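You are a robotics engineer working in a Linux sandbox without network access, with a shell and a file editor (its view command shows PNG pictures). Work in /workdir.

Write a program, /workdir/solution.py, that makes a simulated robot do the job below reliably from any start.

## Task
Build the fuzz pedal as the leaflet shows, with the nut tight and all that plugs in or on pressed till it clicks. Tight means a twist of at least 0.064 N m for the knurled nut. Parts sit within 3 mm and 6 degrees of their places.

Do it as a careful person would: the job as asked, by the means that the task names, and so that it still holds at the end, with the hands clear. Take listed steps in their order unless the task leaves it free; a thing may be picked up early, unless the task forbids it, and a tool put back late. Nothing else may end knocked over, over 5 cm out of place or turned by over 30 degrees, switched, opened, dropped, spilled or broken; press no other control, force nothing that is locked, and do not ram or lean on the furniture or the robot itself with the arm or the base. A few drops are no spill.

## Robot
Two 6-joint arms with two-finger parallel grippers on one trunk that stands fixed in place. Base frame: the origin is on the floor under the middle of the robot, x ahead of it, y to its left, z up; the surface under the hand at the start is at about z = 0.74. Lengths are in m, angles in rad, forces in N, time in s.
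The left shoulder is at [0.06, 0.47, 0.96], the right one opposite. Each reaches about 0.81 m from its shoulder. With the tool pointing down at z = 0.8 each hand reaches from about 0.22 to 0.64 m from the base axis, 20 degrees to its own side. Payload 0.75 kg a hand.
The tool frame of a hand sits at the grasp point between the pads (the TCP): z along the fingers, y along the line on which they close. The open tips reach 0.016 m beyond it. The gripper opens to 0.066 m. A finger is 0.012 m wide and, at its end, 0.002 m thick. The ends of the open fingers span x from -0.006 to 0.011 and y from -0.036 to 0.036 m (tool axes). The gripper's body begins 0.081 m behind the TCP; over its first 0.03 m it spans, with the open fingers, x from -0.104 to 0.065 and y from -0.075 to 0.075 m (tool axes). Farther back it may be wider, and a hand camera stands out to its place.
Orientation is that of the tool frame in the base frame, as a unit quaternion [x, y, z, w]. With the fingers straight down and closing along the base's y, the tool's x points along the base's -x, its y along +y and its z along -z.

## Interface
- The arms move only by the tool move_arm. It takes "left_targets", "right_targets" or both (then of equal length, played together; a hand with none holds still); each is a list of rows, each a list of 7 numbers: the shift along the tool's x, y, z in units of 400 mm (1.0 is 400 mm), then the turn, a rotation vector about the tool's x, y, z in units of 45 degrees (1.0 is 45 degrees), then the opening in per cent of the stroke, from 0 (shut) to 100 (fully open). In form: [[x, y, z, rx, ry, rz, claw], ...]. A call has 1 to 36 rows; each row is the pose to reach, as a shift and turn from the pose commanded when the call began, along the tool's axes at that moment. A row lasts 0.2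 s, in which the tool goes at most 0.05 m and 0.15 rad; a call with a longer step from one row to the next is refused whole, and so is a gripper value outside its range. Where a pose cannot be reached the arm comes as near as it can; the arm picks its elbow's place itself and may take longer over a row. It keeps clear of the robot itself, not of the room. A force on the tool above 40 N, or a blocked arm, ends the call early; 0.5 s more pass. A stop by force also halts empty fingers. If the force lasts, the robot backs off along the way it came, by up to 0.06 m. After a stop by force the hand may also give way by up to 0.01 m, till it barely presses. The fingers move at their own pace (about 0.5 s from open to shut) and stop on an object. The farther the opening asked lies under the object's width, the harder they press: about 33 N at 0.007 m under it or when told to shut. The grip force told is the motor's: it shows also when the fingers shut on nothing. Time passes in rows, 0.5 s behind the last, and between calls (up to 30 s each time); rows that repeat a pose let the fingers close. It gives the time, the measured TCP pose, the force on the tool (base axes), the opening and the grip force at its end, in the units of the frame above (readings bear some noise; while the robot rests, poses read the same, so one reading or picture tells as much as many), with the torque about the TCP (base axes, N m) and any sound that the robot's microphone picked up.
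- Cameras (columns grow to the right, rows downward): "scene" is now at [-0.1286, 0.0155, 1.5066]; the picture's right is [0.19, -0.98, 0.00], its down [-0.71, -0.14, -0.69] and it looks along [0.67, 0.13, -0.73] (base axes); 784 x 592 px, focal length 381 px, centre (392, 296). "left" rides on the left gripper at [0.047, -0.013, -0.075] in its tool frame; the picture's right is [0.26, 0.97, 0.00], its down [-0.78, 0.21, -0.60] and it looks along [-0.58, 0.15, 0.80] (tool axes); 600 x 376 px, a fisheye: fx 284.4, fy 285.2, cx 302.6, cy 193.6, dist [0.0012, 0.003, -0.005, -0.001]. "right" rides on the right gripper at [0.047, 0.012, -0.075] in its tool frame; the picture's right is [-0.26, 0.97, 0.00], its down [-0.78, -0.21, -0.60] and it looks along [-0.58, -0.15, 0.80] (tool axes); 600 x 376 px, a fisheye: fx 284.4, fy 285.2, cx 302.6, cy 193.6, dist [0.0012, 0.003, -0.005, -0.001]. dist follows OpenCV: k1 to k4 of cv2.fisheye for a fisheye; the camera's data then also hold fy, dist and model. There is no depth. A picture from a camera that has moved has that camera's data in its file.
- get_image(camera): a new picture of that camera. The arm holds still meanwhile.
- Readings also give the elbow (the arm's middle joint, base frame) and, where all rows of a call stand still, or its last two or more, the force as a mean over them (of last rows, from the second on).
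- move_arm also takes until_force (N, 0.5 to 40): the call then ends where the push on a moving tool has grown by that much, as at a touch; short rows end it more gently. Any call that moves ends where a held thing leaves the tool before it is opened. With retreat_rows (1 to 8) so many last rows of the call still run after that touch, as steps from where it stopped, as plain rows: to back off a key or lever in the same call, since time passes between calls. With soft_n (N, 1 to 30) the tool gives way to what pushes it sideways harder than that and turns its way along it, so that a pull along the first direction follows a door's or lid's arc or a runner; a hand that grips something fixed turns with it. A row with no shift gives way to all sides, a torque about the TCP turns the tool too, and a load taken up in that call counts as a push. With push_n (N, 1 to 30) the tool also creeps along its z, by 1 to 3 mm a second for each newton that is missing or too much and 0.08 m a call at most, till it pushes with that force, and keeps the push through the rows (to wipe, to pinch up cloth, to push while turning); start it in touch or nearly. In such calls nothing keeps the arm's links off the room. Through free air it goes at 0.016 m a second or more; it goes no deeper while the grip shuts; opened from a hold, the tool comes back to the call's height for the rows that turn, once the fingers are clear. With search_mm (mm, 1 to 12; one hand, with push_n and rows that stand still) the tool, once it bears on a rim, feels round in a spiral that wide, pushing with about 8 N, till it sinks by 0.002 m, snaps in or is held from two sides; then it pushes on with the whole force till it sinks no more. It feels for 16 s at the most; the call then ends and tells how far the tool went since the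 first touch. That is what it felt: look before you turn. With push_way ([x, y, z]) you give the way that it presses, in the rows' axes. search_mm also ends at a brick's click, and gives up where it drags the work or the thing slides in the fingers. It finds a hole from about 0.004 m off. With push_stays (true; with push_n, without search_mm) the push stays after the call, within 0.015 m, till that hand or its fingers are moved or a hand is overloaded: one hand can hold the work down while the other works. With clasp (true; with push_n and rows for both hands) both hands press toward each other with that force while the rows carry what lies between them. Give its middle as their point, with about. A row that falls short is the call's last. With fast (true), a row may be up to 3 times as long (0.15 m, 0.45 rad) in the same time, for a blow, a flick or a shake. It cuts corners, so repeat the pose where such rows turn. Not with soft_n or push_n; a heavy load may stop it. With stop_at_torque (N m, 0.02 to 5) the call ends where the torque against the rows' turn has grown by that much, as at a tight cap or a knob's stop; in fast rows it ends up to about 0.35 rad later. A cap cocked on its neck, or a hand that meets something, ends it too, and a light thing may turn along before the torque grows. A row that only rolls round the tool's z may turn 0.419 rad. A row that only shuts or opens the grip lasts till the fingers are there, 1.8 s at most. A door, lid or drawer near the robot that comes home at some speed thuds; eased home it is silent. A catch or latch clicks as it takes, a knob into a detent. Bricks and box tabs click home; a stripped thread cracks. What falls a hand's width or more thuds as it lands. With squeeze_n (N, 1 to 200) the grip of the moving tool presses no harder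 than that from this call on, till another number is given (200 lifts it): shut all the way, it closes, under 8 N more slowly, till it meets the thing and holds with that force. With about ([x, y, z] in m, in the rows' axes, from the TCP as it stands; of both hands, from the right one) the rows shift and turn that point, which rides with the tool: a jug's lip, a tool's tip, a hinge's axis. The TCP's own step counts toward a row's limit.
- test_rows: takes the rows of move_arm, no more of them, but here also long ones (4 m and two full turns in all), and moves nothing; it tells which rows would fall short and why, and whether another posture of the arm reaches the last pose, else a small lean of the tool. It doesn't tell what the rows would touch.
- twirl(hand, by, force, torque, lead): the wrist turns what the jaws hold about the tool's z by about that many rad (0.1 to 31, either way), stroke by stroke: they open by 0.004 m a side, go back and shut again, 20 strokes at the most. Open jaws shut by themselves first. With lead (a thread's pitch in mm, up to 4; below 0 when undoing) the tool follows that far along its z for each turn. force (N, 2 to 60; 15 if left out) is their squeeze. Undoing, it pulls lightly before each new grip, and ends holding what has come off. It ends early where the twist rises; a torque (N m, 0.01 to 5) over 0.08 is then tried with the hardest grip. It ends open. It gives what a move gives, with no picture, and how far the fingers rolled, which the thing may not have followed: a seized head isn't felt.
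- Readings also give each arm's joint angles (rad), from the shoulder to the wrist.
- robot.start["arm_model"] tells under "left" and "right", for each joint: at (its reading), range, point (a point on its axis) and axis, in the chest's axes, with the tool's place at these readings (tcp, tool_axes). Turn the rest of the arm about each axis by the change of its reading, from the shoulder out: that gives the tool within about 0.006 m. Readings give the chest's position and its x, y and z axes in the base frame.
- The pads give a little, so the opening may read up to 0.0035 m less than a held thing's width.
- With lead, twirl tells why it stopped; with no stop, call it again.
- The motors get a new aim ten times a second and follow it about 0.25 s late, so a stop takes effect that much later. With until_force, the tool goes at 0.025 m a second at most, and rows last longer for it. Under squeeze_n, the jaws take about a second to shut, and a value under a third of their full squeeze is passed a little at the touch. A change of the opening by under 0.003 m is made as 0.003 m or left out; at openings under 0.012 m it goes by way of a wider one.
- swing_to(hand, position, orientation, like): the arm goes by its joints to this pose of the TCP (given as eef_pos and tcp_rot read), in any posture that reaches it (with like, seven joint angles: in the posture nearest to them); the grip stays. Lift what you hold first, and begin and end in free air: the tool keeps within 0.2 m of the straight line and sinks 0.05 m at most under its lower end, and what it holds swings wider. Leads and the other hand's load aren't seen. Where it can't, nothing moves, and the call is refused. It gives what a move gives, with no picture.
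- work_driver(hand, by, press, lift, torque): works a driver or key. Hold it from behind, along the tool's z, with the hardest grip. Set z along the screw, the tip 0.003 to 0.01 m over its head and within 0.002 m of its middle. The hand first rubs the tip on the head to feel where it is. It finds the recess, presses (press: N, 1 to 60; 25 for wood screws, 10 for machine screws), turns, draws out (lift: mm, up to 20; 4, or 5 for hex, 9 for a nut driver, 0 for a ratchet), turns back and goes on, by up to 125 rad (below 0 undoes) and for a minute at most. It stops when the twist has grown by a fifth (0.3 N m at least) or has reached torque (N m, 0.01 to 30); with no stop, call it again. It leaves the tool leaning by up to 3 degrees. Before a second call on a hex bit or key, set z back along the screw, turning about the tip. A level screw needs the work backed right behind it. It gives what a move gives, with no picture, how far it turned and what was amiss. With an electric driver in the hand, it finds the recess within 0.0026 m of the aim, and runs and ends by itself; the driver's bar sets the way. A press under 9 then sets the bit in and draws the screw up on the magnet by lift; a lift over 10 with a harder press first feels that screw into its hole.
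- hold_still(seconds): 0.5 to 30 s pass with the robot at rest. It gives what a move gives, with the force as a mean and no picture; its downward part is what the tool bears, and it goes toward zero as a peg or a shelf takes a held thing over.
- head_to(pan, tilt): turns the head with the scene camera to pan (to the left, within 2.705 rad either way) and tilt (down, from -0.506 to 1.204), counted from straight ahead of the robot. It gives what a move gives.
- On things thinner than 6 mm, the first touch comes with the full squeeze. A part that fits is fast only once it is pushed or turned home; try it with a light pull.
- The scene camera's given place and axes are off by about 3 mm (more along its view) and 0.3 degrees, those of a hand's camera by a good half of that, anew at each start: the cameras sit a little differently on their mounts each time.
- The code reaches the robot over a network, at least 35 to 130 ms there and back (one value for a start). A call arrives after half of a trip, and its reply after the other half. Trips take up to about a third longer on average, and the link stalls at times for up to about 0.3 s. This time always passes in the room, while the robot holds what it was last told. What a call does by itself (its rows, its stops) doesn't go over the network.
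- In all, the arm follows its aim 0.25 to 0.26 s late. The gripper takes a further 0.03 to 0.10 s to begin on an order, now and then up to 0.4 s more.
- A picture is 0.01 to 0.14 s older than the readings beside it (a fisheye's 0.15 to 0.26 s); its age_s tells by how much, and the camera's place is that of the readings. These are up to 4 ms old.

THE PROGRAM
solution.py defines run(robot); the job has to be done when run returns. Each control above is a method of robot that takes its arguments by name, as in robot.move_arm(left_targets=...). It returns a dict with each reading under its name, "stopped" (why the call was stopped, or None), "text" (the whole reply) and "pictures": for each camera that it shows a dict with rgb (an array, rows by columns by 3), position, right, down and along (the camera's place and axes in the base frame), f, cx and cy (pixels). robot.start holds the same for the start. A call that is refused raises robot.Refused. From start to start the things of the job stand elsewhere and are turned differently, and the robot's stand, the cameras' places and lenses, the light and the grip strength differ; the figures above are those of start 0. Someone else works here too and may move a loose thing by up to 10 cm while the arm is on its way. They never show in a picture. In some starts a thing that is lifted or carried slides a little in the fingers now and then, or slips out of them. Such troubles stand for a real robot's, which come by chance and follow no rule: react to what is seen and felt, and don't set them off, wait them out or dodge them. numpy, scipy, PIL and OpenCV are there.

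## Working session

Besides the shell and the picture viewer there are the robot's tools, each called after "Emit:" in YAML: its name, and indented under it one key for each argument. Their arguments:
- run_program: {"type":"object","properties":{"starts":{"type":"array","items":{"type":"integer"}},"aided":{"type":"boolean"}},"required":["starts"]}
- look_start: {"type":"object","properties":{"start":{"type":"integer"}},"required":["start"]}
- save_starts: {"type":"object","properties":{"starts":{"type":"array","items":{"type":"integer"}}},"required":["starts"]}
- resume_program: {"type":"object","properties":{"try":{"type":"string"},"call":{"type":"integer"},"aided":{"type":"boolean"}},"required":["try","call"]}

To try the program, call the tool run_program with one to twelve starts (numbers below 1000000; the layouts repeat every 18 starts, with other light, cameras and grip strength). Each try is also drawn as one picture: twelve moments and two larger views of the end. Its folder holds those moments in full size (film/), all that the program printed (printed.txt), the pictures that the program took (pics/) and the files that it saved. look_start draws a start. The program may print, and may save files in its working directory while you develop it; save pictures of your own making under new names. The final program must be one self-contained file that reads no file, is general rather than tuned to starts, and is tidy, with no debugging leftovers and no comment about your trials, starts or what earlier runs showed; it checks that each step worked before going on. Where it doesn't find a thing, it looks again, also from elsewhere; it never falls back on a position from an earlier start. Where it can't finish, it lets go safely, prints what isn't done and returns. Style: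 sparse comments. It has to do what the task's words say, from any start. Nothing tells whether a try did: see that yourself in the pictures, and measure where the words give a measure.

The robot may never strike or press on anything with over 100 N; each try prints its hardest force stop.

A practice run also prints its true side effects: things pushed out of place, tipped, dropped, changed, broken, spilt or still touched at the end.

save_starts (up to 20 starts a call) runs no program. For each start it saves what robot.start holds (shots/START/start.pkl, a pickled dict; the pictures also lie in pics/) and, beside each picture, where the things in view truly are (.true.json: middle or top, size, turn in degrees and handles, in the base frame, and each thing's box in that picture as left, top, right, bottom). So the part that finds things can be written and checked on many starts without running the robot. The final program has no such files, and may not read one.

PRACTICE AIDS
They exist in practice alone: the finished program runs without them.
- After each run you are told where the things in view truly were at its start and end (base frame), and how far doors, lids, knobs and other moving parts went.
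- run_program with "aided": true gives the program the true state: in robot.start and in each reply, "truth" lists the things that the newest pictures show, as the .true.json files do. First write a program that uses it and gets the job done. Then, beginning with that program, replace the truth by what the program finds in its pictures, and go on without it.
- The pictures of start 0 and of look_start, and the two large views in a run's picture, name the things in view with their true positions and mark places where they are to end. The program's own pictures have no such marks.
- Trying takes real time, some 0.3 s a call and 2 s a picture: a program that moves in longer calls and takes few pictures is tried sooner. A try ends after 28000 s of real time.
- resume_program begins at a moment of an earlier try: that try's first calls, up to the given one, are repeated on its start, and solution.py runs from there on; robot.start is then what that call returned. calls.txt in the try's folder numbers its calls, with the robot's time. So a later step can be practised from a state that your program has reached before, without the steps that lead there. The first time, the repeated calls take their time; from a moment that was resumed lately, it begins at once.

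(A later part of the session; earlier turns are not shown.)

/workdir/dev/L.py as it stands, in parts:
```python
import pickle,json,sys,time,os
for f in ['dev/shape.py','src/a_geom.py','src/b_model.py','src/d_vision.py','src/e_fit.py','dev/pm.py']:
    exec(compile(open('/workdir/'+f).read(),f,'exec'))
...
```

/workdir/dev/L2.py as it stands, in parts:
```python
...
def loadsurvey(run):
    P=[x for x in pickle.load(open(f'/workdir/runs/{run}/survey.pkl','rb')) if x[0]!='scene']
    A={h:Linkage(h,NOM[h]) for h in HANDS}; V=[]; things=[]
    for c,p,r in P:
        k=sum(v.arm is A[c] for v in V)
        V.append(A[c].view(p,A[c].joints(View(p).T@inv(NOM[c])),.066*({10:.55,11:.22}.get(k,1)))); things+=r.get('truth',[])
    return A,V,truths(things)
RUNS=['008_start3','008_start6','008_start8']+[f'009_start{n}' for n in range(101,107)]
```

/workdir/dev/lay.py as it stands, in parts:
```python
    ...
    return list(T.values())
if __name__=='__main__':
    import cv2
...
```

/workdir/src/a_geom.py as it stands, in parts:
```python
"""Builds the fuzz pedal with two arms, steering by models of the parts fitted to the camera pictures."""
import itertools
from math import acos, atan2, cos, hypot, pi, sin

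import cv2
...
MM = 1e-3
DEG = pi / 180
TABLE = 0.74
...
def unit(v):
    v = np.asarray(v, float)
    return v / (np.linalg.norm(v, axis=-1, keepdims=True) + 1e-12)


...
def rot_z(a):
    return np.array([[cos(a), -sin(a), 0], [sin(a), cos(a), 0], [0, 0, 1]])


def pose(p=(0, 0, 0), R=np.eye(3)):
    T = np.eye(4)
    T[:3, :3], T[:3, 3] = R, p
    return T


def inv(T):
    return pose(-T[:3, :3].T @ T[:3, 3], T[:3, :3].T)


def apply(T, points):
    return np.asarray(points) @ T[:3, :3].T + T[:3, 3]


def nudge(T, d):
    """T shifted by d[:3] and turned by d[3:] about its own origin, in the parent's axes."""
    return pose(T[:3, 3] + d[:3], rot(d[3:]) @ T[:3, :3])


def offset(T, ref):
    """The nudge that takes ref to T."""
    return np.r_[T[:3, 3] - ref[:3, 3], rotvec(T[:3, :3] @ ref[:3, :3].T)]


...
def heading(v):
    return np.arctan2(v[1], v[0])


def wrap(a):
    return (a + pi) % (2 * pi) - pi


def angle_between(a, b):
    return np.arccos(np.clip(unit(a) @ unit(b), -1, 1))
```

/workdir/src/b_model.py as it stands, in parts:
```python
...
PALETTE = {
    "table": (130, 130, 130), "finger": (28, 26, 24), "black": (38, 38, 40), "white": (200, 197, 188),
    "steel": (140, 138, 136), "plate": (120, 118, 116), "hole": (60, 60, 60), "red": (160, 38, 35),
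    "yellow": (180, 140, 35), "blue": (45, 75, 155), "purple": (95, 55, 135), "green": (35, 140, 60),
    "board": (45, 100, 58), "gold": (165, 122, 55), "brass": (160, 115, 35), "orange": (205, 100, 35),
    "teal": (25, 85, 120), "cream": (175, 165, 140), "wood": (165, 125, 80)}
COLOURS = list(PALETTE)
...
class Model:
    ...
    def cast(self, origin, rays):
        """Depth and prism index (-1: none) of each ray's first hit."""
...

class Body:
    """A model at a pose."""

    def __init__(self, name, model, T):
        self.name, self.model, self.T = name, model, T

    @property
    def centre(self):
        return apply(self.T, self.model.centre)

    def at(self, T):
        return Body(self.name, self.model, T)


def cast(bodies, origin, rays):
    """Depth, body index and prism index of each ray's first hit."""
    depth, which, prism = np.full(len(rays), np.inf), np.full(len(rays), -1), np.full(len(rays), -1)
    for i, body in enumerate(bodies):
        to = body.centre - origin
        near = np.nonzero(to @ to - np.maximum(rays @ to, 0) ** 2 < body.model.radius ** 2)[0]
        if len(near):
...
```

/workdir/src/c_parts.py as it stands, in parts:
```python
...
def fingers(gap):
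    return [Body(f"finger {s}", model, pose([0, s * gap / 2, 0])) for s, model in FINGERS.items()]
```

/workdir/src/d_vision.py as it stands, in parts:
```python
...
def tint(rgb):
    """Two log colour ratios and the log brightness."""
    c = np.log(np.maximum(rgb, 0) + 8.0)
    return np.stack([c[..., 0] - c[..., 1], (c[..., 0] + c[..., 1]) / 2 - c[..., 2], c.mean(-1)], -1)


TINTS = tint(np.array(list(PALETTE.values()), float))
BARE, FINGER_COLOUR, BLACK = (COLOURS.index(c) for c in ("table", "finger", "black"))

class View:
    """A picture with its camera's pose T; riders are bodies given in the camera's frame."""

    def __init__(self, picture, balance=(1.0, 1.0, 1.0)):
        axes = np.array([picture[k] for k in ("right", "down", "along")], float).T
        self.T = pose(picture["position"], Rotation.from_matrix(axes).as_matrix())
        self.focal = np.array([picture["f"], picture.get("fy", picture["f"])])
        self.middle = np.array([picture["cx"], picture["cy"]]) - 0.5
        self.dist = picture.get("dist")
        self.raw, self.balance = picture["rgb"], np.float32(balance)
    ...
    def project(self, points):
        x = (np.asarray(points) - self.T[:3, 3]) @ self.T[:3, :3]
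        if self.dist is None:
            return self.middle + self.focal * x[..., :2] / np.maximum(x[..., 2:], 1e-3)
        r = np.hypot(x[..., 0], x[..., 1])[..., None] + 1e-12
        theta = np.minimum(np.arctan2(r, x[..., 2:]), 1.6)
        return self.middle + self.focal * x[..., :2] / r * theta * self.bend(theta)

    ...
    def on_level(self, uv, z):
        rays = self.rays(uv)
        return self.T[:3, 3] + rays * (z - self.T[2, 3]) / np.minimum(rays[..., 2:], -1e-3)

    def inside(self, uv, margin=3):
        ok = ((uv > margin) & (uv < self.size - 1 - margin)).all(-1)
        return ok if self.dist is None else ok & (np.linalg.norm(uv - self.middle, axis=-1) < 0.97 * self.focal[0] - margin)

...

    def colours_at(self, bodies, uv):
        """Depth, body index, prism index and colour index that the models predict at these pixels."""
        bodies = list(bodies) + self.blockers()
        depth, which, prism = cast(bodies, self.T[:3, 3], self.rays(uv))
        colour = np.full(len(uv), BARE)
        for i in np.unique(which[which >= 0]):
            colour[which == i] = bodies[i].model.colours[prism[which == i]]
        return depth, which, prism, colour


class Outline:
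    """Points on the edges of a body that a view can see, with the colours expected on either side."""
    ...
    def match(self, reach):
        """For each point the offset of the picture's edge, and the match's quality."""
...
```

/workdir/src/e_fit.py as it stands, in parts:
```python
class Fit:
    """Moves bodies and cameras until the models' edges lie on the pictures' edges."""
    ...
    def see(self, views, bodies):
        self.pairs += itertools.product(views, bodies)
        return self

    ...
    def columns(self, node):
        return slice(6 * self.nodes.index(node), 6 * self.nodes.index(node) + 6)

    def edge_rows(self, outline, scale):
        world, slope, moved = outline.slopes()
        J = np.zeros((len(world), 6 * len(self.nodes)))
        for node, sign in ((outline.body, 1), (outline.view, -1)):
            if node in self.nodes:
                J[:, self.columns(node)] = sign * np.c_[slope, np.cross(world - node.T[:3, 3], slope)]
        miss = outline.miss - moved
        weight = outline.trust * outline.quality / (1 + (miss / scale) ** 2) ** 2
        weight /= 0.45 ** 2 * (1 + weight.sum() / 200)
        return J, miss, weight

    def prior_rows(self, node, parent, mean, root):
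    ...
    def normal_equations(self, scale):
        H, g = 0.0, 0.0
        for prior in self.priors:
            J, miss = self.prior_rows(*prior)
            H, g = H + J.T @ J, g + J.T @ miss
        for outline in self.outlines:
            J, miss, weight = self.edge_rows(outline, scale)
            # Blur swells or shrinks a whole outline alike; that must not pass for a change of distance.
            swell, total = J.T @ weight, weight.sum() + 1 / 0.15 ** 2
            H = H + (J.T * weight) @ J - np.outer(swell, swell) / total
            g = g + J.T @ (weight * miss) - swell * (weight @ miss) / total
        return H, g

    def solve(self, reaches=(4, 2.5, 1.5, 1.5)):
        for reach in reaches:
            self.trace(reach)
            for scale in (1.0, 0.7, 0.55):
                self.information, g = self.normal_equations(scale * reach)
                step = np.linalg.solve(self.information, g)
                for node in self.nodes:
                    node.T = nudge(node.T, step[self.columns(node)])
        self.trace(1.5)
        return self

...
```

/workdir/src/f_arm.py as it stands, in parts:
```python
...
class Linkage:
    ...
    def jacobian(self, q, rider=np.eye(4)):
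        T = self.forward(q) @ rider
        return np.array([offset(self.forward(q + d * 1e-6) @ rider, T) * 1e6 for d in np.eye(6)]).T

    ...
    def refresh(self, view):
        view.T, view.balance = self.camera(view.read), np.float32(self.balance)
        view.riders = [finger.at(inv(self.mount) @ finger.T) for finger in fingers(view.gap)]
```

```bash
cd /workdir; export OMP_NUM_THREADS=1; python3 - <<'E'
s=open('src/b_model.py').read()
s=s.replace('"red": (160, 38, 35)','"red": (160, 42, 36)').replace('"blue": (45, 75, 155)','"blue": (47, 73, 155)').replace('"gold": (165, 122, 55)','"gold": (165, 125, 55)').replace('"orange": (205, 100, 35)','"orange": (205, 100, 40)').replace('"teal": (25, 85, 120)','"teal": (32, 85, 122)')
s=s.replace('''class Body:
    """A model at a pose."""
''','''class Placed:
    def shift(self, step):
        self.T = nudge(self.T, step)


class Body(Placed):
    """A model at a pose."""
''')
s=s.replace('''        return Body(self.name, self.model, T)
''','''        return Body(self.name, self.model, T)

    @property
    def points(self):
        return apply(self.T, self.model.points)

    def distance(self, points):
        return self.model.distance(apply(inv(self.T), points))
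''')
open('src/b_model.py','w').write(s)
s=open('src/a_geom.py').read()
s=s.replace('''def angle_between''','''def ramp(x, low, high):
    return np.clip((x - low) / (high - low), 0, 1)


def angle_between''').replace("import itertools\n","import itertools\nfrom functools import cached_property\n")
open('src/a_geom.py','w').write(s)
s=open('src/d_vision.py').read()
s=s.replace('''class View:
''','''def agreement(look, colour):
    """How well (-1 to 1) pixels of View.look go with a colour of the palette."""
    a, b, level = look[..., 0], look[..., 1], look[..., 2]
    name, (ta, tb, _) = COLOURS[colour], TINTS[colour]
    vivid = ramp(np.hypot(a, b), 0.15, 0.4)
    if hypot(ta, tb) > 0.4:
        return 2 * vivid * np.exp(-(wrap(np.arctan2(b, a) - atan2(tb, ta)) / (17 * DEG)) ** 2) - 1
    if name == "hole":
        return 2 * ramp(-level, 0, 0.6) - 1
    if name == "black":
        return 2 * ramp(-level, 0.1, 0.55) * (1 - vivid) - 1
    if name in ("white", "cream"):
        return 1.5 * ramp(level, -0.05, 0.25) * (1 - ramp(np.hypot(a, b), 0.3, 0.5)) - 0.5
    if name == "steel":
        return (1.6 * ramp(look[..., 3], 0.03, 0.12) - 0.6) * (1 - vivid) - 0.3 * vivid
    return 0.4 - 1.4 * vivid


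class View(Placed):
''')
s=s.replace('''    def colours_at(self''','''    @cached_property
    def clear(self):
        """The pixels that show neither the lens's rim nor the fingers."""
        uv = np.stack(np.meshgrid(np.arange(1.5, self.size[0], 4), np.arange(1.5, self.size[1], 4)), -1)
        free = cast(self.riders, np.zeros(3), self.rays(uv.reshape(-1, 2)) @ self.T[:3, :3])[1] < 0
        free = cv2.erode(np.uint8(free.reshape(uv.shape[:2]) & self.inside(uv, 0)), np.ones((3, 3), np.uint8))
        return cv2.resize(free, tuple(self.size), interpolation=cv2.INTER_NEAREST) > 0

    @cached_property
    def look(self):
        """Per pixel: two colour ratios, brightness against the table nearby, and roughness."""
        look = tint(cv2.GaussianBlur(np.float32(self.raw), (0, 0), 0.6) * self.balance)
        level = look[::4, ::4, 2]
        grey = np.float32(self.clear[::4, ::4] & (np.hypot(look[::4, ::4, 0], look[::4, ::4, 1]) < 0.2))
        weight, spread = grey, 0.022 * self.focal[0] / max(self.T[2, 3] - TABLE, 0.12) / 4
        for _ in range(3):
            table = (cv2.GaussianBlur(level * weight, (0, 0), spread) + 5e-3) / (cv2.GaussianBlur(weight, (0, 0), spread) + 1e-3)
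            weight = grey / (1 + ((level - table) / 0.15) ** 4)
        level = look[..., 2].copy()
        look[..., 2] -= cv2.resize(table, tuple(self.size))
        return np.dstack([look, cv2.GaussianBlur(np.abs(level - cv2.GaussianBlur(level, (0, 0), 2)), (0, 0), 0.8)])

    def colours_at(self''')
open('src/d_vision.py','w').write(s)
s=open('src/e_fit.py').read()
s=s.replace("node.T = nudge(node.T, step[self.columns(node)])","node.shift(step[self.columns(node)])")
s=s.replace('''        H, g = 0.0, 0.0
''','''        H, g = np.zeros((6 * len(self.nodes),) * 2), np.zeros(6 * len(self.nodes))
''')
s=s.replace('''        J = np.zeros((len(world), 6 * len(self.nodes)))
        for node, sign in ((outline.body, 1), (outline.view, -1)):
            if node in self.nodes:
                J[:, self.columns(node)] = sign * np.c_[slope, np.cross(world - node.T[:3, 3], slope)]
''','''        nodes = [node for node in (outline.body, outline.view) if node in self.nodes]
        J = np.hstack([np.c_[slope, np.cross(world - node.T[:3, 3], slope)] * (1 if node is outline.body else -1)
                       for node in nodes])
''').replace("        return J, miss, weight\n","        return np.r_[tuple(self.columns(node) for node in nodes)], J, miss, weight\n")
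s=s.replace('''            J, miss, weight = self.edge_rows(outline, scale)''','''            k, J, miss, weight = self.edge_rows(outline, scale)''')
s=s.replace('''            H = H + (J.T * weight) @ J - np.outer(swell, swell) / total
            g = g + J.T @ (weight * miss) - swell * (weight @ miss) / total''','''            H[np.ix_(k, k)] += (J.T * weight) @ J - np.outer(swell, swell) / total
            g[k] += J.T @ (weight * miss) - swell * (weight @ miss) / total''')
open('src/e_fit.py','w').write(s)
E
cat > src/g_find.py <<'E'


# ---------------------------------------------------------------- finding the parts

WORK_AREA = np.array([[0.14, -0.58], [0.78, 0.5]])
FAR = 0.42


def blobs(view, key):
    """Patches of a colour: pixel, place over the table, area in mm2, and whether all of it shows."""
    mask = np.uint8((agreement(view.look, COLOURS.index(key)) > 0) & view.clear)
    mask = cv2.morphologyEx(mask, cv2.MORPH_CLOSE, np.ones((3, 3), np.uint8))
    _, labels, stats, centres = cv2.connectedComponentsWithStats(mask)
    cut = set(np.unique(labels[cv2.dilate(np.uint8(~view.clear), np.ones((3, 3), np.uint8)) > 0]))
    places = view.on_level(centres, TABLE + 8 * MM)
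    ranges = np.linalg.norm(places - view.T[:3, 3], axis=1)
    areas = stats[:, cv2.CC_STAT_AREA] * (ranges / MM / view.focal[0]) ** 2
    wanted = (stats[:, cv2.CC_STAT_AREA] >= 10) & (ranges < FAR) & (places[:, :2] > WORK_AREA[0]).all(1) & (places[:, :2] < WORK_AREA[1]).all(1)
    return [(centres[i], places[i], areas[i], i not in cut) for i in np.nonzero(wanted)[0] if i]


def clusters(points, radius):
    """Index lists of the points that lie together, the fullest first."""
    points, groups = np.array(points).reshape(-1, 3), []
    near = np.linalg.norm(points[:, None] - points, axis=2) < radius
    while near.any():
        groups.append(np.nonzero(near[near.sum(1).argmax()])[0])
        near[groups[-1]] = near[:, groups[-1]] = False
    return groups


def resting(model, R, place, level=TABLE):
    """The pose of a model that lies on a level, turned by R, with its main piece over place."""
    return pose([*(place[:2] - (R @ model.centres[0])[:2]), level - (model.points @ R[2]).min()], R)


class Patch:
    """What a view shows on a level grid round a place, to be compared with a model laid there."""

    def __init__(self, view, model, key, place, reach, scene):
        self.eye, self.key, self.shifts = view.T[:3, 3], COLOURS.index(key), 0
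        self.cell = min(model.radius / 14, 2.5 * MM)
        self.margin = int(reach / self.cell)
        half = int(1.15 * (model.radius + min(model.radius, 0.015)) / self.cell) + self.margin
        steps = np.arange(-half, half + 1) * self.cell
        points = place + np.stack(np.meshgrid(steps, steps, [0]), -1)[:, :, 0]
        uv = np.float32(view.project(points))
        rays = unit(points - self.eye)
        others = [body for body in scene + view.others if np.linalg.norm(body.centre - place) < body.model.radius + 2 * half * self.cell]
        self.seen = np.float32((cv2.remap(np.uint8(view.clear), uv, None, cv2.INTER_NEAREST) > 0) &
                               (cast(others, self.eye, rays.reshape(-1, 3))[1] < 0).reshape(uv.shape[:2]))
        inner = slice(self.margin, len(steps) - self.margin)
        self.rays, look = rays[inner, inner], cv2.remap(view.look, uv, None, cv2.INTER_LINEAR)
        self.agree = {c: np.float32(agreement(look, c)) * self.seen for c in {*model.colours, self.key}}

    def compare(self, body):
        """For each shift of the body: its likeness, and the share of it in sight."""
        prism = body.model.cast(apply(inv(body.T), self.eye), self.rays.reshape(-1, 3) @ body.T[:3, :3])[1]
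        colour = np.where(prism < 0, -1, body.model.colours[prism]).reshape(self.rays.shape[:2])
        shape = np.uint8(colour >= 0)
        ring = np.float32(cv2.dilate(shape, np.ones((7, 7), np.uint8)) - cv2.dilate(shape, np.ones((3, 3), np.uint8)))
        layers = {c: np.float32(colour == c) for c in np.unique(colour[colour >= 0])}
        weights = {c: (layer.sum() + 10) ** -0.5 for c, layer in layers.items()}
        total = sum(weights[c] * layers[c].sum() for c in layers)
        likeness = sum(cv2.matchTemplate(self.agree[c], layers[c] * weights[c], cv2.TM_CCORR) for c in layers) / total
        likeness -= cv2.matchTemplate(np.maximum(self.agree[self.key], 0), ring, cv2.TM_CCORR) / ring.sum()
        return likeness, cv2.matchTemplate(self.seen, np.float32(shape), cv2.TM_CCORR) / shape.sum()


def best_views(views, place, scene, count):
    def merit(view):
        uv = view.project(place + np.array([[0, 0, 0], [1, 0, 0], [-1, 0, 0], [0, 1, 0], [0, -1, 0]]) * 0.012)
        uv = uv[view.inside(uv)]
        shown = (view.colours_at(scene, uv)[1] < 0).sum() if len(uv) else 0
        distance = np.linalg.norm(place - view.T[:3, 3])
        return shown ** 2 / distance * (distance < FAR)

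    merits = np.array([merit(view) for view in views])
    return [views[i] for i in np.argsort(-merits)[:count] if merits[i] > 0.3 * merits.max()]


def likeness(views, body, key, scene):
    """How well the colours of the pictures go with a body."""
    place = apply(body.T, body.model.centres[0])
    sums = np.sum([Patch(view, body.model, key, place, 0, scene).compare(body) for view in views], 0).ravel()
    return sums[0] / (sums[1] + 0.1)


def fit_resting(views, body, scene, reaches):
    """Fits a body that lies on a level; gives how well the pictures bear it out."""
    fit = Fit(scene).free(body, [8, 8, 0.3], [0.5, 0.5, 15]).see(views, [body])
    for view in views[1:]:
        fit.free(view, 0.5, 0.15)
    before = [view.T for view in views]
    fit.solve(reaches)
    for view, T in zip(views, before):
        view.T = T
    return fit.support()


def recognise(views, name, part, place, reach, scene, levels=(TABLE,)):
    """The best pose of a part within reach of a place, as (score, body)."""
    model, guesses = part.model, []
    for R, level in itertools.product(part.rests, levels):
        middle = apply(resting(model, R, place, level), model.centres[0])
        patches = [Patch(view, model, part.key, middle, reach, scene) for view in views]
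        cell, margin = patches[0].cell, patches[0].margin
        turns = part.turns if abs(R[2, 2]) > 0.9 else 1
        count = int(2.6 * model.radius / cell / turns) if turns else 1
        for yaw in np.arange(count) * 2 * pi / (count * (turns or 1)):
            body = Body(name, model, resting(model, rot_z(yaw) @ R, place, level))
            alike, shown = np.sum([patch.compare(body) for patch in patches], 0)
            score = alike / (shown + 0.3 * len(views))
            row, column = np.unravel_index(score.argmax(), score.shape)
            body.shift(np.array([column - margin, row - margin, 0, 0, 0, 0]) * cell)
            guesses.append((score.max(), body))
    guesses.sort(key=lambda guess: -guess[0])
    pixels = np.clip(1.5 * cell * views[0].focal[0] / np.linalg.norm(place - views[0].T[:3, 3]), 3, 8)
    results = []
    for score, body in guesses:
        if score < max(guesses[0][0] - 0.12, 0.05) or len(results) == 4:
            break
        if all(np.abs(body.points - other.points).max() > 0.45 * model.radius for _, other in results):
            support = fit_resting(views, body, scene, (pixels, 0.6 * pixels, 1.8))
            results.append(((support + likeness(views, body, part.key, scene)) / 2, body))
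    return max(results, key=lambda result: result[0], default=(0.0, None))


def find_parts(views, parts, scene):
    """Looks for these parts (name: Part) wherever the views show their colours; gives name: (score, body)."""
    found, scene = {}, list(scene)
    for key in ("orange", "board", "brass", "teal", "purple", "green", "red", "blue", "yellow", "gold", "white", "black"):
        names = [name for name, part in parts.items() if part.key == key]
        if not names:
            continue
        part = parts[names[0]]
        large = part.model.radius > 0.04
        seeds = [place for view in views for uv, place, area, _ in blobs(view, key)
                 if min(0.2 * part.area, 300) < area < 2.5 * part.area and view.colours_at(scene, uv[None])[1][0] < 0]
        results = []
        for group in clusters(seeds, 0.06 if large else 0.012)[:3 + 2 * len(names)]:
            place = np.mean([seeds[i] for i in group], 0)
            chosen = best_views(views, place, scene, 2 if large else 3)
            for name in names if chosen else ():
                levels = (TABLE + STAND_HEIGHT, TABLE) if name in STANDS else (TABLE,)
                score, body = recognise(chosen, name, parts[name], place, 0.06 if large else 0.01, scene, levels)
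                if body:
                    results.append((score, body))
            if large and results and results[-1][0] > 0.5:
                break
        for score, body in sorted(results, key=lambda result: -result[0]):
            taken = any(other.distance(body.centre[None])[0] < 4 * MM for other in scene if other.name != f"{body.name} stand")
            if score > 0.2 and body.name not in found and not taken:
                found[body.name] = score, body
                scene.append(body)
    return found


class Spot(Outline):
    """A point seen at a pixel, in the guise of an outline."""

    def __init__(self, view, body, uv):
        self.view, self.body, self.points, self.uv, self.normal = view, body, np.zeros((2, 3)), np.array([uv, uv]), np.eye(2)
        self.miss, self.trust, self.quality = np.zeros(2), np.full(2, 0.3), np.ones(2)


class Calibration(Fit):
    """A fit in which each view is tied to its arm, whose joints read wrong by unknown offsets."""

    def __init__(self, views, scene=()):
        super().__init__(scene)
        self.views, self.arms = views, list(dict.fromkeys(view.arm for view in views))
        self.nodes = views + self.arms

    def normal_equations(self, scale):
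        H, g = super().normal_equations(scale)
        root = 1 / np.repeat([0.6 * MM, 0.003], 3)
        for view in self.views:
            k = np.r_[self.columns(view), self.columns(view.arm)]
            J = np.c_[np.eye(6), -view.arm.jacobian(view.read + view.arm.offsets, view.arm.mount)] * root[:, None]
            H[np.ix_(k, k)] += J.T @ J
            g[k] -= J.T @ (root * offset(view.T, view.arm.camera(view.read)))
        for arm in self.arms:
            k = self.columns(arm)
            H[k, k] += np.eye(6) / 0.03 ** 2
            g[k] -= arm.offsets / 0.03 ** 2
        return H, g


def calibrate_roughly(views):
    """Finds the joint offsets that make the views agree on where the coloured patches are."""
    keys = {"red": 340, "yellow": 340, "blue": 340, "purple": 380, "green": 380, "gold": 150, "teal": 900}
    seen = {key: [(view, uv) for view in views for uv, _, area, whole in blobs(view, key) if whole and 0.5 < area / size < 1.6]
            for key, size in keys.items()}
    for radius, scale in ((0.045, 12), (0.025, 6), (0.012, 3), (0.008, 2)):
        fit = Calibration(views)
        for sightings in seen.values():
            places = [view.on_level(uv, TABLE + 8 * MM) for view, uv in sightings]
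            for group in clusters(places, radius):
                if len(group) > 1:
                    mark = Body("mark", None, pose(np.mean([places[i] for i in group], 0)))
                    fit.free(mark, [50, 50, 1.5], 1)
                    fit.outlines += [Spot(sightings[i][0], mark, sightings[i][1]) for i in group]
        for factor in (2, 1.4, 1, 1):
            fit.step(factor * scale)


def calibrate_finely(views, bodies):
    fit = Calibration(views, bodies)
    for body in bodies:
        fit.free(body, [5, 5, 0.3], [0.3, 0.3, 10])
        fit.see([view for view in views if np.linalg.norm(body.centre - view.T[:3, 3]) < 0.34], [body])
    return fit.solve((3, 2, 1.5))


def balance_colours(views):
    """Sets each camera's gains so that the table comes out mid grey."""
    table = np.stack(np.meshgrid(np.linspace(0.3, 0.6, 15), np.linspace(-0.2, 0.2, 15), [TABLE]), -1).reshape(-1, 3)
    pixels = []
    for view in views:
        uv = view.project(table)
        u, v = uv[view.inside(uv)].astype(int).T
        pixels.append(view.raw[v, u][view.clear[v, u]] + 1.0)
    pixels = np.vstack(pixels)
    level = pixels.mean(1, keepdims=True)
    return PALETTE["table"][0] / (np.median(level) * np.median(pixels / level, 0))


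def fit_mount(views):
    """The camera's pose on the hand, from where it sees the fingers."""
    mount = views[0].arm.mount
    camera, fit = Body("camera", None, mount), Fit()
    fit.free(camera, 1.5, 0.2)
    for reach in (7, 5, 3, 2, 1.5):
        fit.outlines = []
        for view in views:
            eye = copy.copy(view)
            eye.T, eye.riders, eye.others = camera.T, [], []
            pair = fingers(view.gap)
            for finger in pair:
                outline = Outline(eye, finger, pair)
                outline.inner[:] = BLACK
                outline.trust *= np.where(outline.points[:, 2] > -0.015, 1, 0.1)
                outline.match(reach)
                fit.outlines.append(outline)
            fit.free(eye, 0.001, 0.001, parent=camera, mean=np.eye(4))
        fit.step(reach)
    return camera.T
E
python3 - <<'E'
s=open('/workdir/src/e_fit.py').read()
s=s.replace('''            for scale in (1.0, 0.7, 0.55):
                self.information, g = self.normal_equations(scale * reach)
                step = np.linalg.solve(self.information, g)
                for node in self.nodes:
                    node.shift(step[self.columns(node)])
''','''            for scale in (1.0, 0.7, 0.55):
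                self.step(scale * reach)
''').replace('''    def solve(self''','''    def step(self, scale):
        self.information, g = self.normal_equations(scale)
        step = np.linalg.solve(self.information, g)
        for node in self.nodes:
            node.shift(step[self.columns(node)])

    def solve(self''')
open('/workdir/src/e_fit.py','w').write(s)
s=open('/workdir/src/g_find.py').read()
s=s[:s.index('def fit_mount')]+'''def fit_mount(views):
    """The camera's pose on the hand, from where it sees the fingers."""
    eye = copy.copy(views[0])
    eye.T, eye.riders = eye.arm.mount, []
    fit = Fit().free(eye, 1.5, 0.2)
    for reach in (7, 5, 3, 2, 1.5):
        fit.outlines = []
        for view in views:
            eye.raw, pair = view.raw, fingers(view.gap)
            for finger in pair:
                outline = Outline(eye, finger, pair)
                outline.inner[:] = BLACK
                outline.trust *= np.where(outline.points[:, 2] > -0.015, 1, 0.1)
                outline.match(reach)
                fit.outlines.append(outline)
        for scale in (1.0, 0.7):
            fit.step(scale * reach)
    return eye.T
'''
open('/workdir/src/g_find.py','w').write(s)
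s=open('/workdir/src/a_geom.py').read().replace('import itertools','import copy\nimport itertools'); open('/workdir/src/a_geom.py','w').write(s)
E
cat > dev/tsurvey.py <<'E'
exec(open('/workdir/dev/L2.py').read())
def survey(run,verbose=True):
    A,V,TR=loadsurvey(run); t0=time.time()
    for h,a in A.items():
        own=[v for v in V if v.arm is a]; a.balance=balance_colours(own)
        for v in own: a.refresh(v)
        m=fit_mount(own[-6:]); print(h,'mount',offset(m,a.mount)*1000); a.mount=m
        for v in own: a.refresh(v); del v.clear
    V=[v for v in V if v.gap>.06]
    t1=time.time(); calibrate_roughly(V); t2=time.time(); print('rough',[a.offsets*1000 for a in A.values()])
    F=find_parts(V,KIT,[]); t3=time.time()
    f=calibrate_finely(V,[b for s,b in F.values() if s>.3]); print('fine ',[a.offsets*1000 for a in A.values()],'times',np.diff([t0,t1,t2,t3,time.time()]))
    R=np.array([offset(v.T,v.arm.camera(v.read)) for v in V])*1000; print('view residual rms',R.std(0))
    out=[]
    for n in KIT:
        if n not in F: out.append(f'{n}: MISSING'); continue
        s,b=F[n]; c=[T for k,T in TR if k==n.replace('2','1')]
        if not c: out.append(f'{n} {s:.2f} (no truth)'); continue
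        T=min(c,key=lambda T:np.linalg.norm(T[:3,3]-b.T[:3,3])); d=(b.centre-apply(T,b.model.centre))*1000
        ang=angle_between(b.T[:3,2],T[:3,2])/DEG; yaw=wrap(heading(b.T[:3,1])-heading(T[:3,1]))/DEG if T[2,2]>.9 and KIT[n].turns and 'knob' not in n else 0
        bad=np.linalg.norm(d)>4 or ang>8 or abs(yaw)>8
        out.append(f'{n} {s:.2f}'+(f' BAD {d} {ang:.0f} {yaw:.0f}' if bad else f' {np.linalg.norm(d):.1f}'))
    print('; '.join(out))
    return A,V,F,f,TR
if __name__=='__main__':
    for run in (sys.argv[1:] or RUNS): print(run); survey(run)
E
python3 dev/tsurvey.py 009_start101 008_start6
```

```text
009_start101
left mount [-0.28  1.78  0.5   1.27  0.32 -1.1 ]
right mount [-1.15 -0.65  3.04  1.25  1.84  2.53]
rough [array([  2.95,  10.97,  -8.6 , -21.61,  35.25,  33.24]), array([ 23.86,  11.62, -17.04, -55.29,  46.53, -31.12])]
fine  [array([  8.36,   7.46, -15.29, -29.42,  50.35,  44.05]), array([ 20.35,   5.73,  -8.97, -50.44,  41.43, -29.62])] times [ 0.57  1.31 38.88  1.04]
view residual rms [0.5  0.35 0.48 2.7  1.76 1.97]
base 0.50 BAD [-4.84 -0.25  1.66] 1 0; battery 0.54 BAD [-4.88  1.47 -0.01] 179 180; board: MISSING; switch 0.49 BAD [-5.2   0.05 -1.57] 0 0; cover 0.66 BAD [-4.71  0.94  0.28] 0 -0; washer: MISSING; nut 0.68 3.3; cap 0.68 BAD [-6.33  0.37 -1.11] 0 0; transistor 1 0.65 BAD [-4.43  0.35 -0.54] 0 0; transistor 2 0.58 BAD [-5.14 -0.   -0.54] 0 0; white jack 0.51 4.0; black jack 0.71 3.1; blue pot 0.63 BAD [-5.13  0.05 -0.8 ] 0 0; blue knob 0.74 BAD [-5.76  1.27 -0.02] 1 0; yellow pot 0.21 BAD [  68.25 -417.42    9.08] 90 0; yellow knob 0.76 BAD [-4.79  0.55 -0.23] 0 0; red pot 0.67 3.6; red knob 0.84 BAD [-5.71  0.38 -0.2 ] 1 0
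008_start6
left mount [ 1.84 -1.2  -4.95 -2.7  -0.29  1.75]
right mount [-0.21 -1.47  1.29  1.96  0.85  0.18]
rough [array([-14.75,  10.58, -14.68,  27.79,  34.61,   3.9 ]), array([ 23.66,  13.72, -21.65, -31.37,   1.3 , -42.91])]
fine  [array([-17.74,  -1.87,  -2.18,  23.48,  29.25,   6.22]), array([ 26.52,   5.75, -15.27, -42.39,  -6.41, -39.12])] times [ 0.52  1.31 45.56  0.94]
view residual rms [0.27 0.29 0.53 2.01 1.34 1.17]
base 0.40 BAD [3.2  6.18 1.06] 0 1; battery 0.41 BAD [-0.29  3.59 -0.91] 179 -179; board: MISSING; switch 0.58 BAD [-3.47  6.29 -0.7 ] 1 0; cover 0.55 BAD [-332.5    18.11   -0.39] 2 85; washer 0.36 BAD [ 2.67  4.68 -0.35] 1 0; nut 0.68 BAD [ 3.1   4.38 -0.83] 0 0; cap 0.36 (no truth); transistor 1 0.66 BAD [-4.34  4.21 -0.07] 1 0; transistor 2 0.65 BAD [-1.92  3.93 -0.83] 3 0; white jack 0.52 BAD [-1.52  4.37 -0.46] 0 1; black jack 0.68 3.2; blue pot 0.65 3.9; blue knob 0.58 (no truth); yellow pot 0.76 BAD [-3.5   3.82 -0.02] 1 0; yellow knob 0.64 3.4; red pot 0.56 BAD [-0.73  6.14 -1.03] 0 0; red knob 0.79 3.2
```

```bash
cd /workdir; ls; ls src dev runs; wc -l src/*.py; cat src/a_geom.py src/b_model.py
```

```text
dev
pics
runs
shots
solution.py
src
start0
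dev:
L.py
L2.py
ba.py
bl.npy
bl.py
bl2.py
cal.py
cal0.pkl
cal1.pkl
cal2.py
cam.py
e1.py
e2.py
e3.py
e4.py
e5.py
e6.py
e7.py
fing.py
fr.py
ident.py
kin.py
lay.py
pm.py
rect.py
sag.py
shape.py
ts.py
tsurvey.py
xlib.py

runs:
002_start0
003_start0
004_start0
005_start0
006_start0
007_start0
008_start3
008_start6
008_start8
009_start101
009_start102
009_start103
009_start104
009_start105
009_start106

src:
a_geom.py
b_model.py
c_parts.py
d_vision.py
e_fit.py
f_arm.py
g_find.py
   88 src/a_geom.py
  136 src/b_model.py
  111 src/c_parts.py
  196 src/d_vision.py
   97 src/e_fit.py
   66 src/f_arm.py
  246 src/g_find.py
  940 total
"""Builds the fuzz pedal with two arms, steering by models of the parts fitted to the camera pictures."""
import copy
import itertools
from functools import cached_property
from math import acos, atan2, cos, hypot, pi, sin

import cv2
import numpy as np
from scipy import ndimage
from scipy.spatial.transform import Rotation

MM = 1e-3
DEG = pi / 180
TABLE = 0.74
UP = np.array([0.0, 0.0, 1.0])
HANDS = ("left", "right")


# ---------------------------------------------------------------- geometry

def unit(v):
    v = np.asarray(v, float)
    return v / (np.linalg.norm(v, axis=-1, keepdims=True) + 1e-12)


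def rot(v):
    return cv2.Rodrigues(np.array(v, float))[0]


def rotvec(R):
    return Rotation.from_matrix(R).as_rotvec()


def rot_x(a):
    return np.array([[1, 0, 0], [0, cos(a), -sin(a)], [0, sin(a), cos(a)]])


def rot_y(a):
    return np.array([[cos(a), 0, sin(a)], [0, 1, 0], [-sin(a), 0, cos(a)]])


def rot_z(a):
    return np.array([[cos(a), -sin(a), 0], [sin(a), cos(a), 0], [0, 0, 1]])


def pose(p=(0, 0, 0), R=np.eye(3)):
    T = np.eye(4)
    T[:3, :3], T[:3, 3] = R, p
    return T


def inv(T):
    return pose(-T[:3, :3].T @ T[:3, 3], T[:3, :3].T)


def apply(T, points):
    return np.asarray(points) @ T[:3, :3].T + T[:3, 3]


def nudge(T, d):
    """T shifted by d[:3] and turned by d[3:] about its own origin, in the parent's axes."""
    return pose(T[:3, 3] + d[:3], rot(d[3:]) @ T[:3, :3])


def offset(T, ref):
    """The nudge that takes ref to T."""
    return np.r_[T[:3, 3] - ref[:3, 3], rotvec(T[:3, :3] @ ref[:3, :3].T)]


def raised(T, dz):
    return nudge(T, np.array([0, 0, dz, 0, 0, 0]))


def heading(v):
    return np.arctan2(v[1], v[0])


def wrap(a):
    return (a + pi) % (2 * pi) - pi


def ramp(x, low, high):
    return np.clip((x - low) / (high - low), 0, 1)


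def angle_between(a, b):
    return np.arccos(np.clip(unit(a) @ unit(b), -1, 1))


# ---------------------------------------------------------------- solid models (mm)

PALETTE = {
    "table": (130, 130, 130), "finger": (28, 26, 24), "black": (38, 38, 40), "white": (200, 197, 188),
    "steel": (140, 138, 136), "plate": (120, 118, 116), "hole": (60, 60, 60), "red": (160, 42, 36),
    "yellow": (180, 140, 35), "blue": (47, 73, 155), "purple": (95, 55, 135), "green": (35, 140, 60),
    "board": (45, 100, 58), "gold": (165, 125, 55), "brass": (160, 115, 35), "orange": (205, 100, 40),
    "teal": (32, 85, 122), "cream": (175, 165, 140), "wood": (165, 125, 80)}
COLOURS = list(PALETTE)


class Prism:
    """A convex solid between two polygons; trust weighs its outline in fits."""

    def __init__(self, low, high, colour, trust=1.0, creases=False, rounding=0.0):
        n = len(low)
        self.colour, self.trust, self.creases, self.rounding = colour, trust, creases, rounding * MM
        self.points = np.vstack([low, high]) * MM
        faces = [[i, (i + 1) % n, (i + 1) % n + n, i + n] for i in range(n)] + [range(n), range(n, 2 * n)]
        self.centre = self.points.mean(0)
        self.radius = np.linalg.norm(self.points - self.centre, axis=1).max()
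        planes = []
        for face in faces:
            ring = self.points[list(face)]
            middle = ring.mean(0)
            normal = unit(np.cross(ring - middle, np.roll(ring, -1, 0) - middle).sum(0) / MM ** 2)
            normal *= np.sign(normal @ (middle - self.centre))
            planes.append([*normal, normal @ middle])
        self.planes = np.array(planes)
        self.edges = np.array([e for i in range(n) for e in (
            (i, (i + 1) % n, i, n), (i + n, (i + 1) % n + n, i, n + 1), (i, i + n, i, (i - 1) % n))])

    def moved(self, T):
        low, high = np.split(apply(T, self.points) / MM, 2)
        return Prism(low, high, self.colour, self.trust, self.creases, self.rounding / MM)


def box(x, y, z0, z1, wx, wy, colour, **kw):
    ring = np.array([[-1, -1], [1, -1], [1, 1], [-1, 1]]) * [wx / 2, wy / 2] + [x, y]
    return Prism(np.c_[ring, [z0] * 4], np.c_[ring, [z1] * 4], colour, **kw)


def disc(x, y, z0, z1, width, colour, top=None, sides=20, turn=np.eye(3), **kw):
    a = np.arange(sides) * 2 * pi / sides
    ring = np.c_[np.cos(a), np.sin(a)] / (1 + np.cos(pi / sides))
    return Prism(np.c_[ring * width + [x, y], [z0] * sides] @ turn.T,
                 np.c_[ring * (top or width) + [x, y], [z1] * sides] @ turn.T, colour, **kw)


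def frame(x, y, z0, z1, wx, wy, wall, colour, **kw):
    return ([box(x + s * (wx - wall) / 2, y, z0, z1, wall, wy, colour, **kw) for s in (-1, 1)] +
            [box(x, y + s * (wy - wall) / 2, z0, z1, wx - 2 * wall, wall, colour, **kw) for s in (-1, 1)])


class Model:
    """A set of prisms, packed for ray casting and for sampling its edges."""

    def __init__(self, prisms):
        self.prisms = prisms
        first = np.cumsum([0] + [len(p.points) for p in prisms])
        self.points = np.vstack([p.points for p in prisms])
        self.edges = np.vstack([p.edges[:, :2] + k for p, k in zip(prisms, first)])
        self.normals = np.vstack([p.planes[p.edges[:, 2:], :3] for p in prisms])
        self.owner = np.concatenate([[i] * len(p.edges) for i, p in enumerate(prisms)])
        most = max(len(p.planes) for p in prisms)
        self.planes = np.array([np.resize(p.planes, (most, 4)) for p in prisms])
        self.centres = np.array([p.centre for p in prisms])
        self.radii = np.array([p.radius for p in prisms])
        self.colours = np.array([COLOURS.index(p.colour) for p in prisms])
        self.trust = np.array([p.trust for p in prisms])
        self.creases = np.array([p.creases for p in prisms])
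        self.rounding = np.array([p.rounding for p in prisms])
        self.low, self.high = self.points.min(0), self.points.max(0)
        self.centre = (self.low + self.high) / 2
        self.radius = np.linalg.norm(self.points - self.centre, axis=1).max()

    def cast(self, origin, rays):
        """Depth and prism index (-1: none) of each ray's first hit."""
        depth, index = np.full(len(rays), np.inf), np.full(len(rays), -1)
        to = self.centres - origin
        ray, k = np.nonzero((to ** 2).sum(1) - np.maximum(rays @ to.T, 0) ** 2 < self.radii ** 2)
        if len(ray):
            gap = (self.planes[..., 3] - self.planes[..., :3] @ origin)[k]
            slope = np.einsum("nkj,nj->nk", self.planes[k, :, :3], rays[ray])
            t = gap / np.where(slope == 0, 1e-12, slope)
            enter, leave = np.where(slope < 0, t, 0).max(1), np.where(slope >= 0, t, np.inf).min(1)
            hit = np.nonzero(enter < leave)[0]
            hit = hit[np.argsort(-enter[hit])]
            depth[ray[hit]], index[ray[hit]] = enter[hit], k[hit]
        return depth, index

    def distance(self, points):
        """How far each point lies outside the model; never more than it truly does."""
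        return (np.einsum("kfj,nj->nkf", self.planes[..., :3], points) - self.planes[..., 3]).max(2).min(1)


class Placed:
    def shift(self, step):
        self.T = nudge(self.T, step)


class Body(Placed):
    """A model at a pose."""

    def __init__(self, name, model, T):
        self.name, self.model, self.T = name, model, T

    @property
    def centre(self):
        return apply(self.T, self.model.centre)

    def at(self, T):
        return Body(self.name, self.model, T)

    @property
    def points(self):
        return apply(self.T, self.model.points)

    def distance(self, points):
        return self.model.distance(apply(inv(self.T), points))


def cast(bodies, origin, rays):
    """Depth, body index and prism index of each ray's first hit."""
    depth, which, prism = np.full(len(rays), np.inf), np.full(len(rays), -1), np.full(len(rays), -1)
    for i, body in enumerate(bodies):
        to = body.centre - origin
        near = np.nonzero(to @ to - np.maximum(rays @ to, 0) ** 2 < body.model.radius ** 2)[0]
        if len(near):
            d, k = body.model.cast(apply(inv(body.T), origin), rays[near] @ body.T[:3, :3])
            nearer = d < depth[near]
            near = near[nearer]
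            depth[near], which[near], prism[near] = d[nearer], i, k[nearer]
    return depth, which, prism
```

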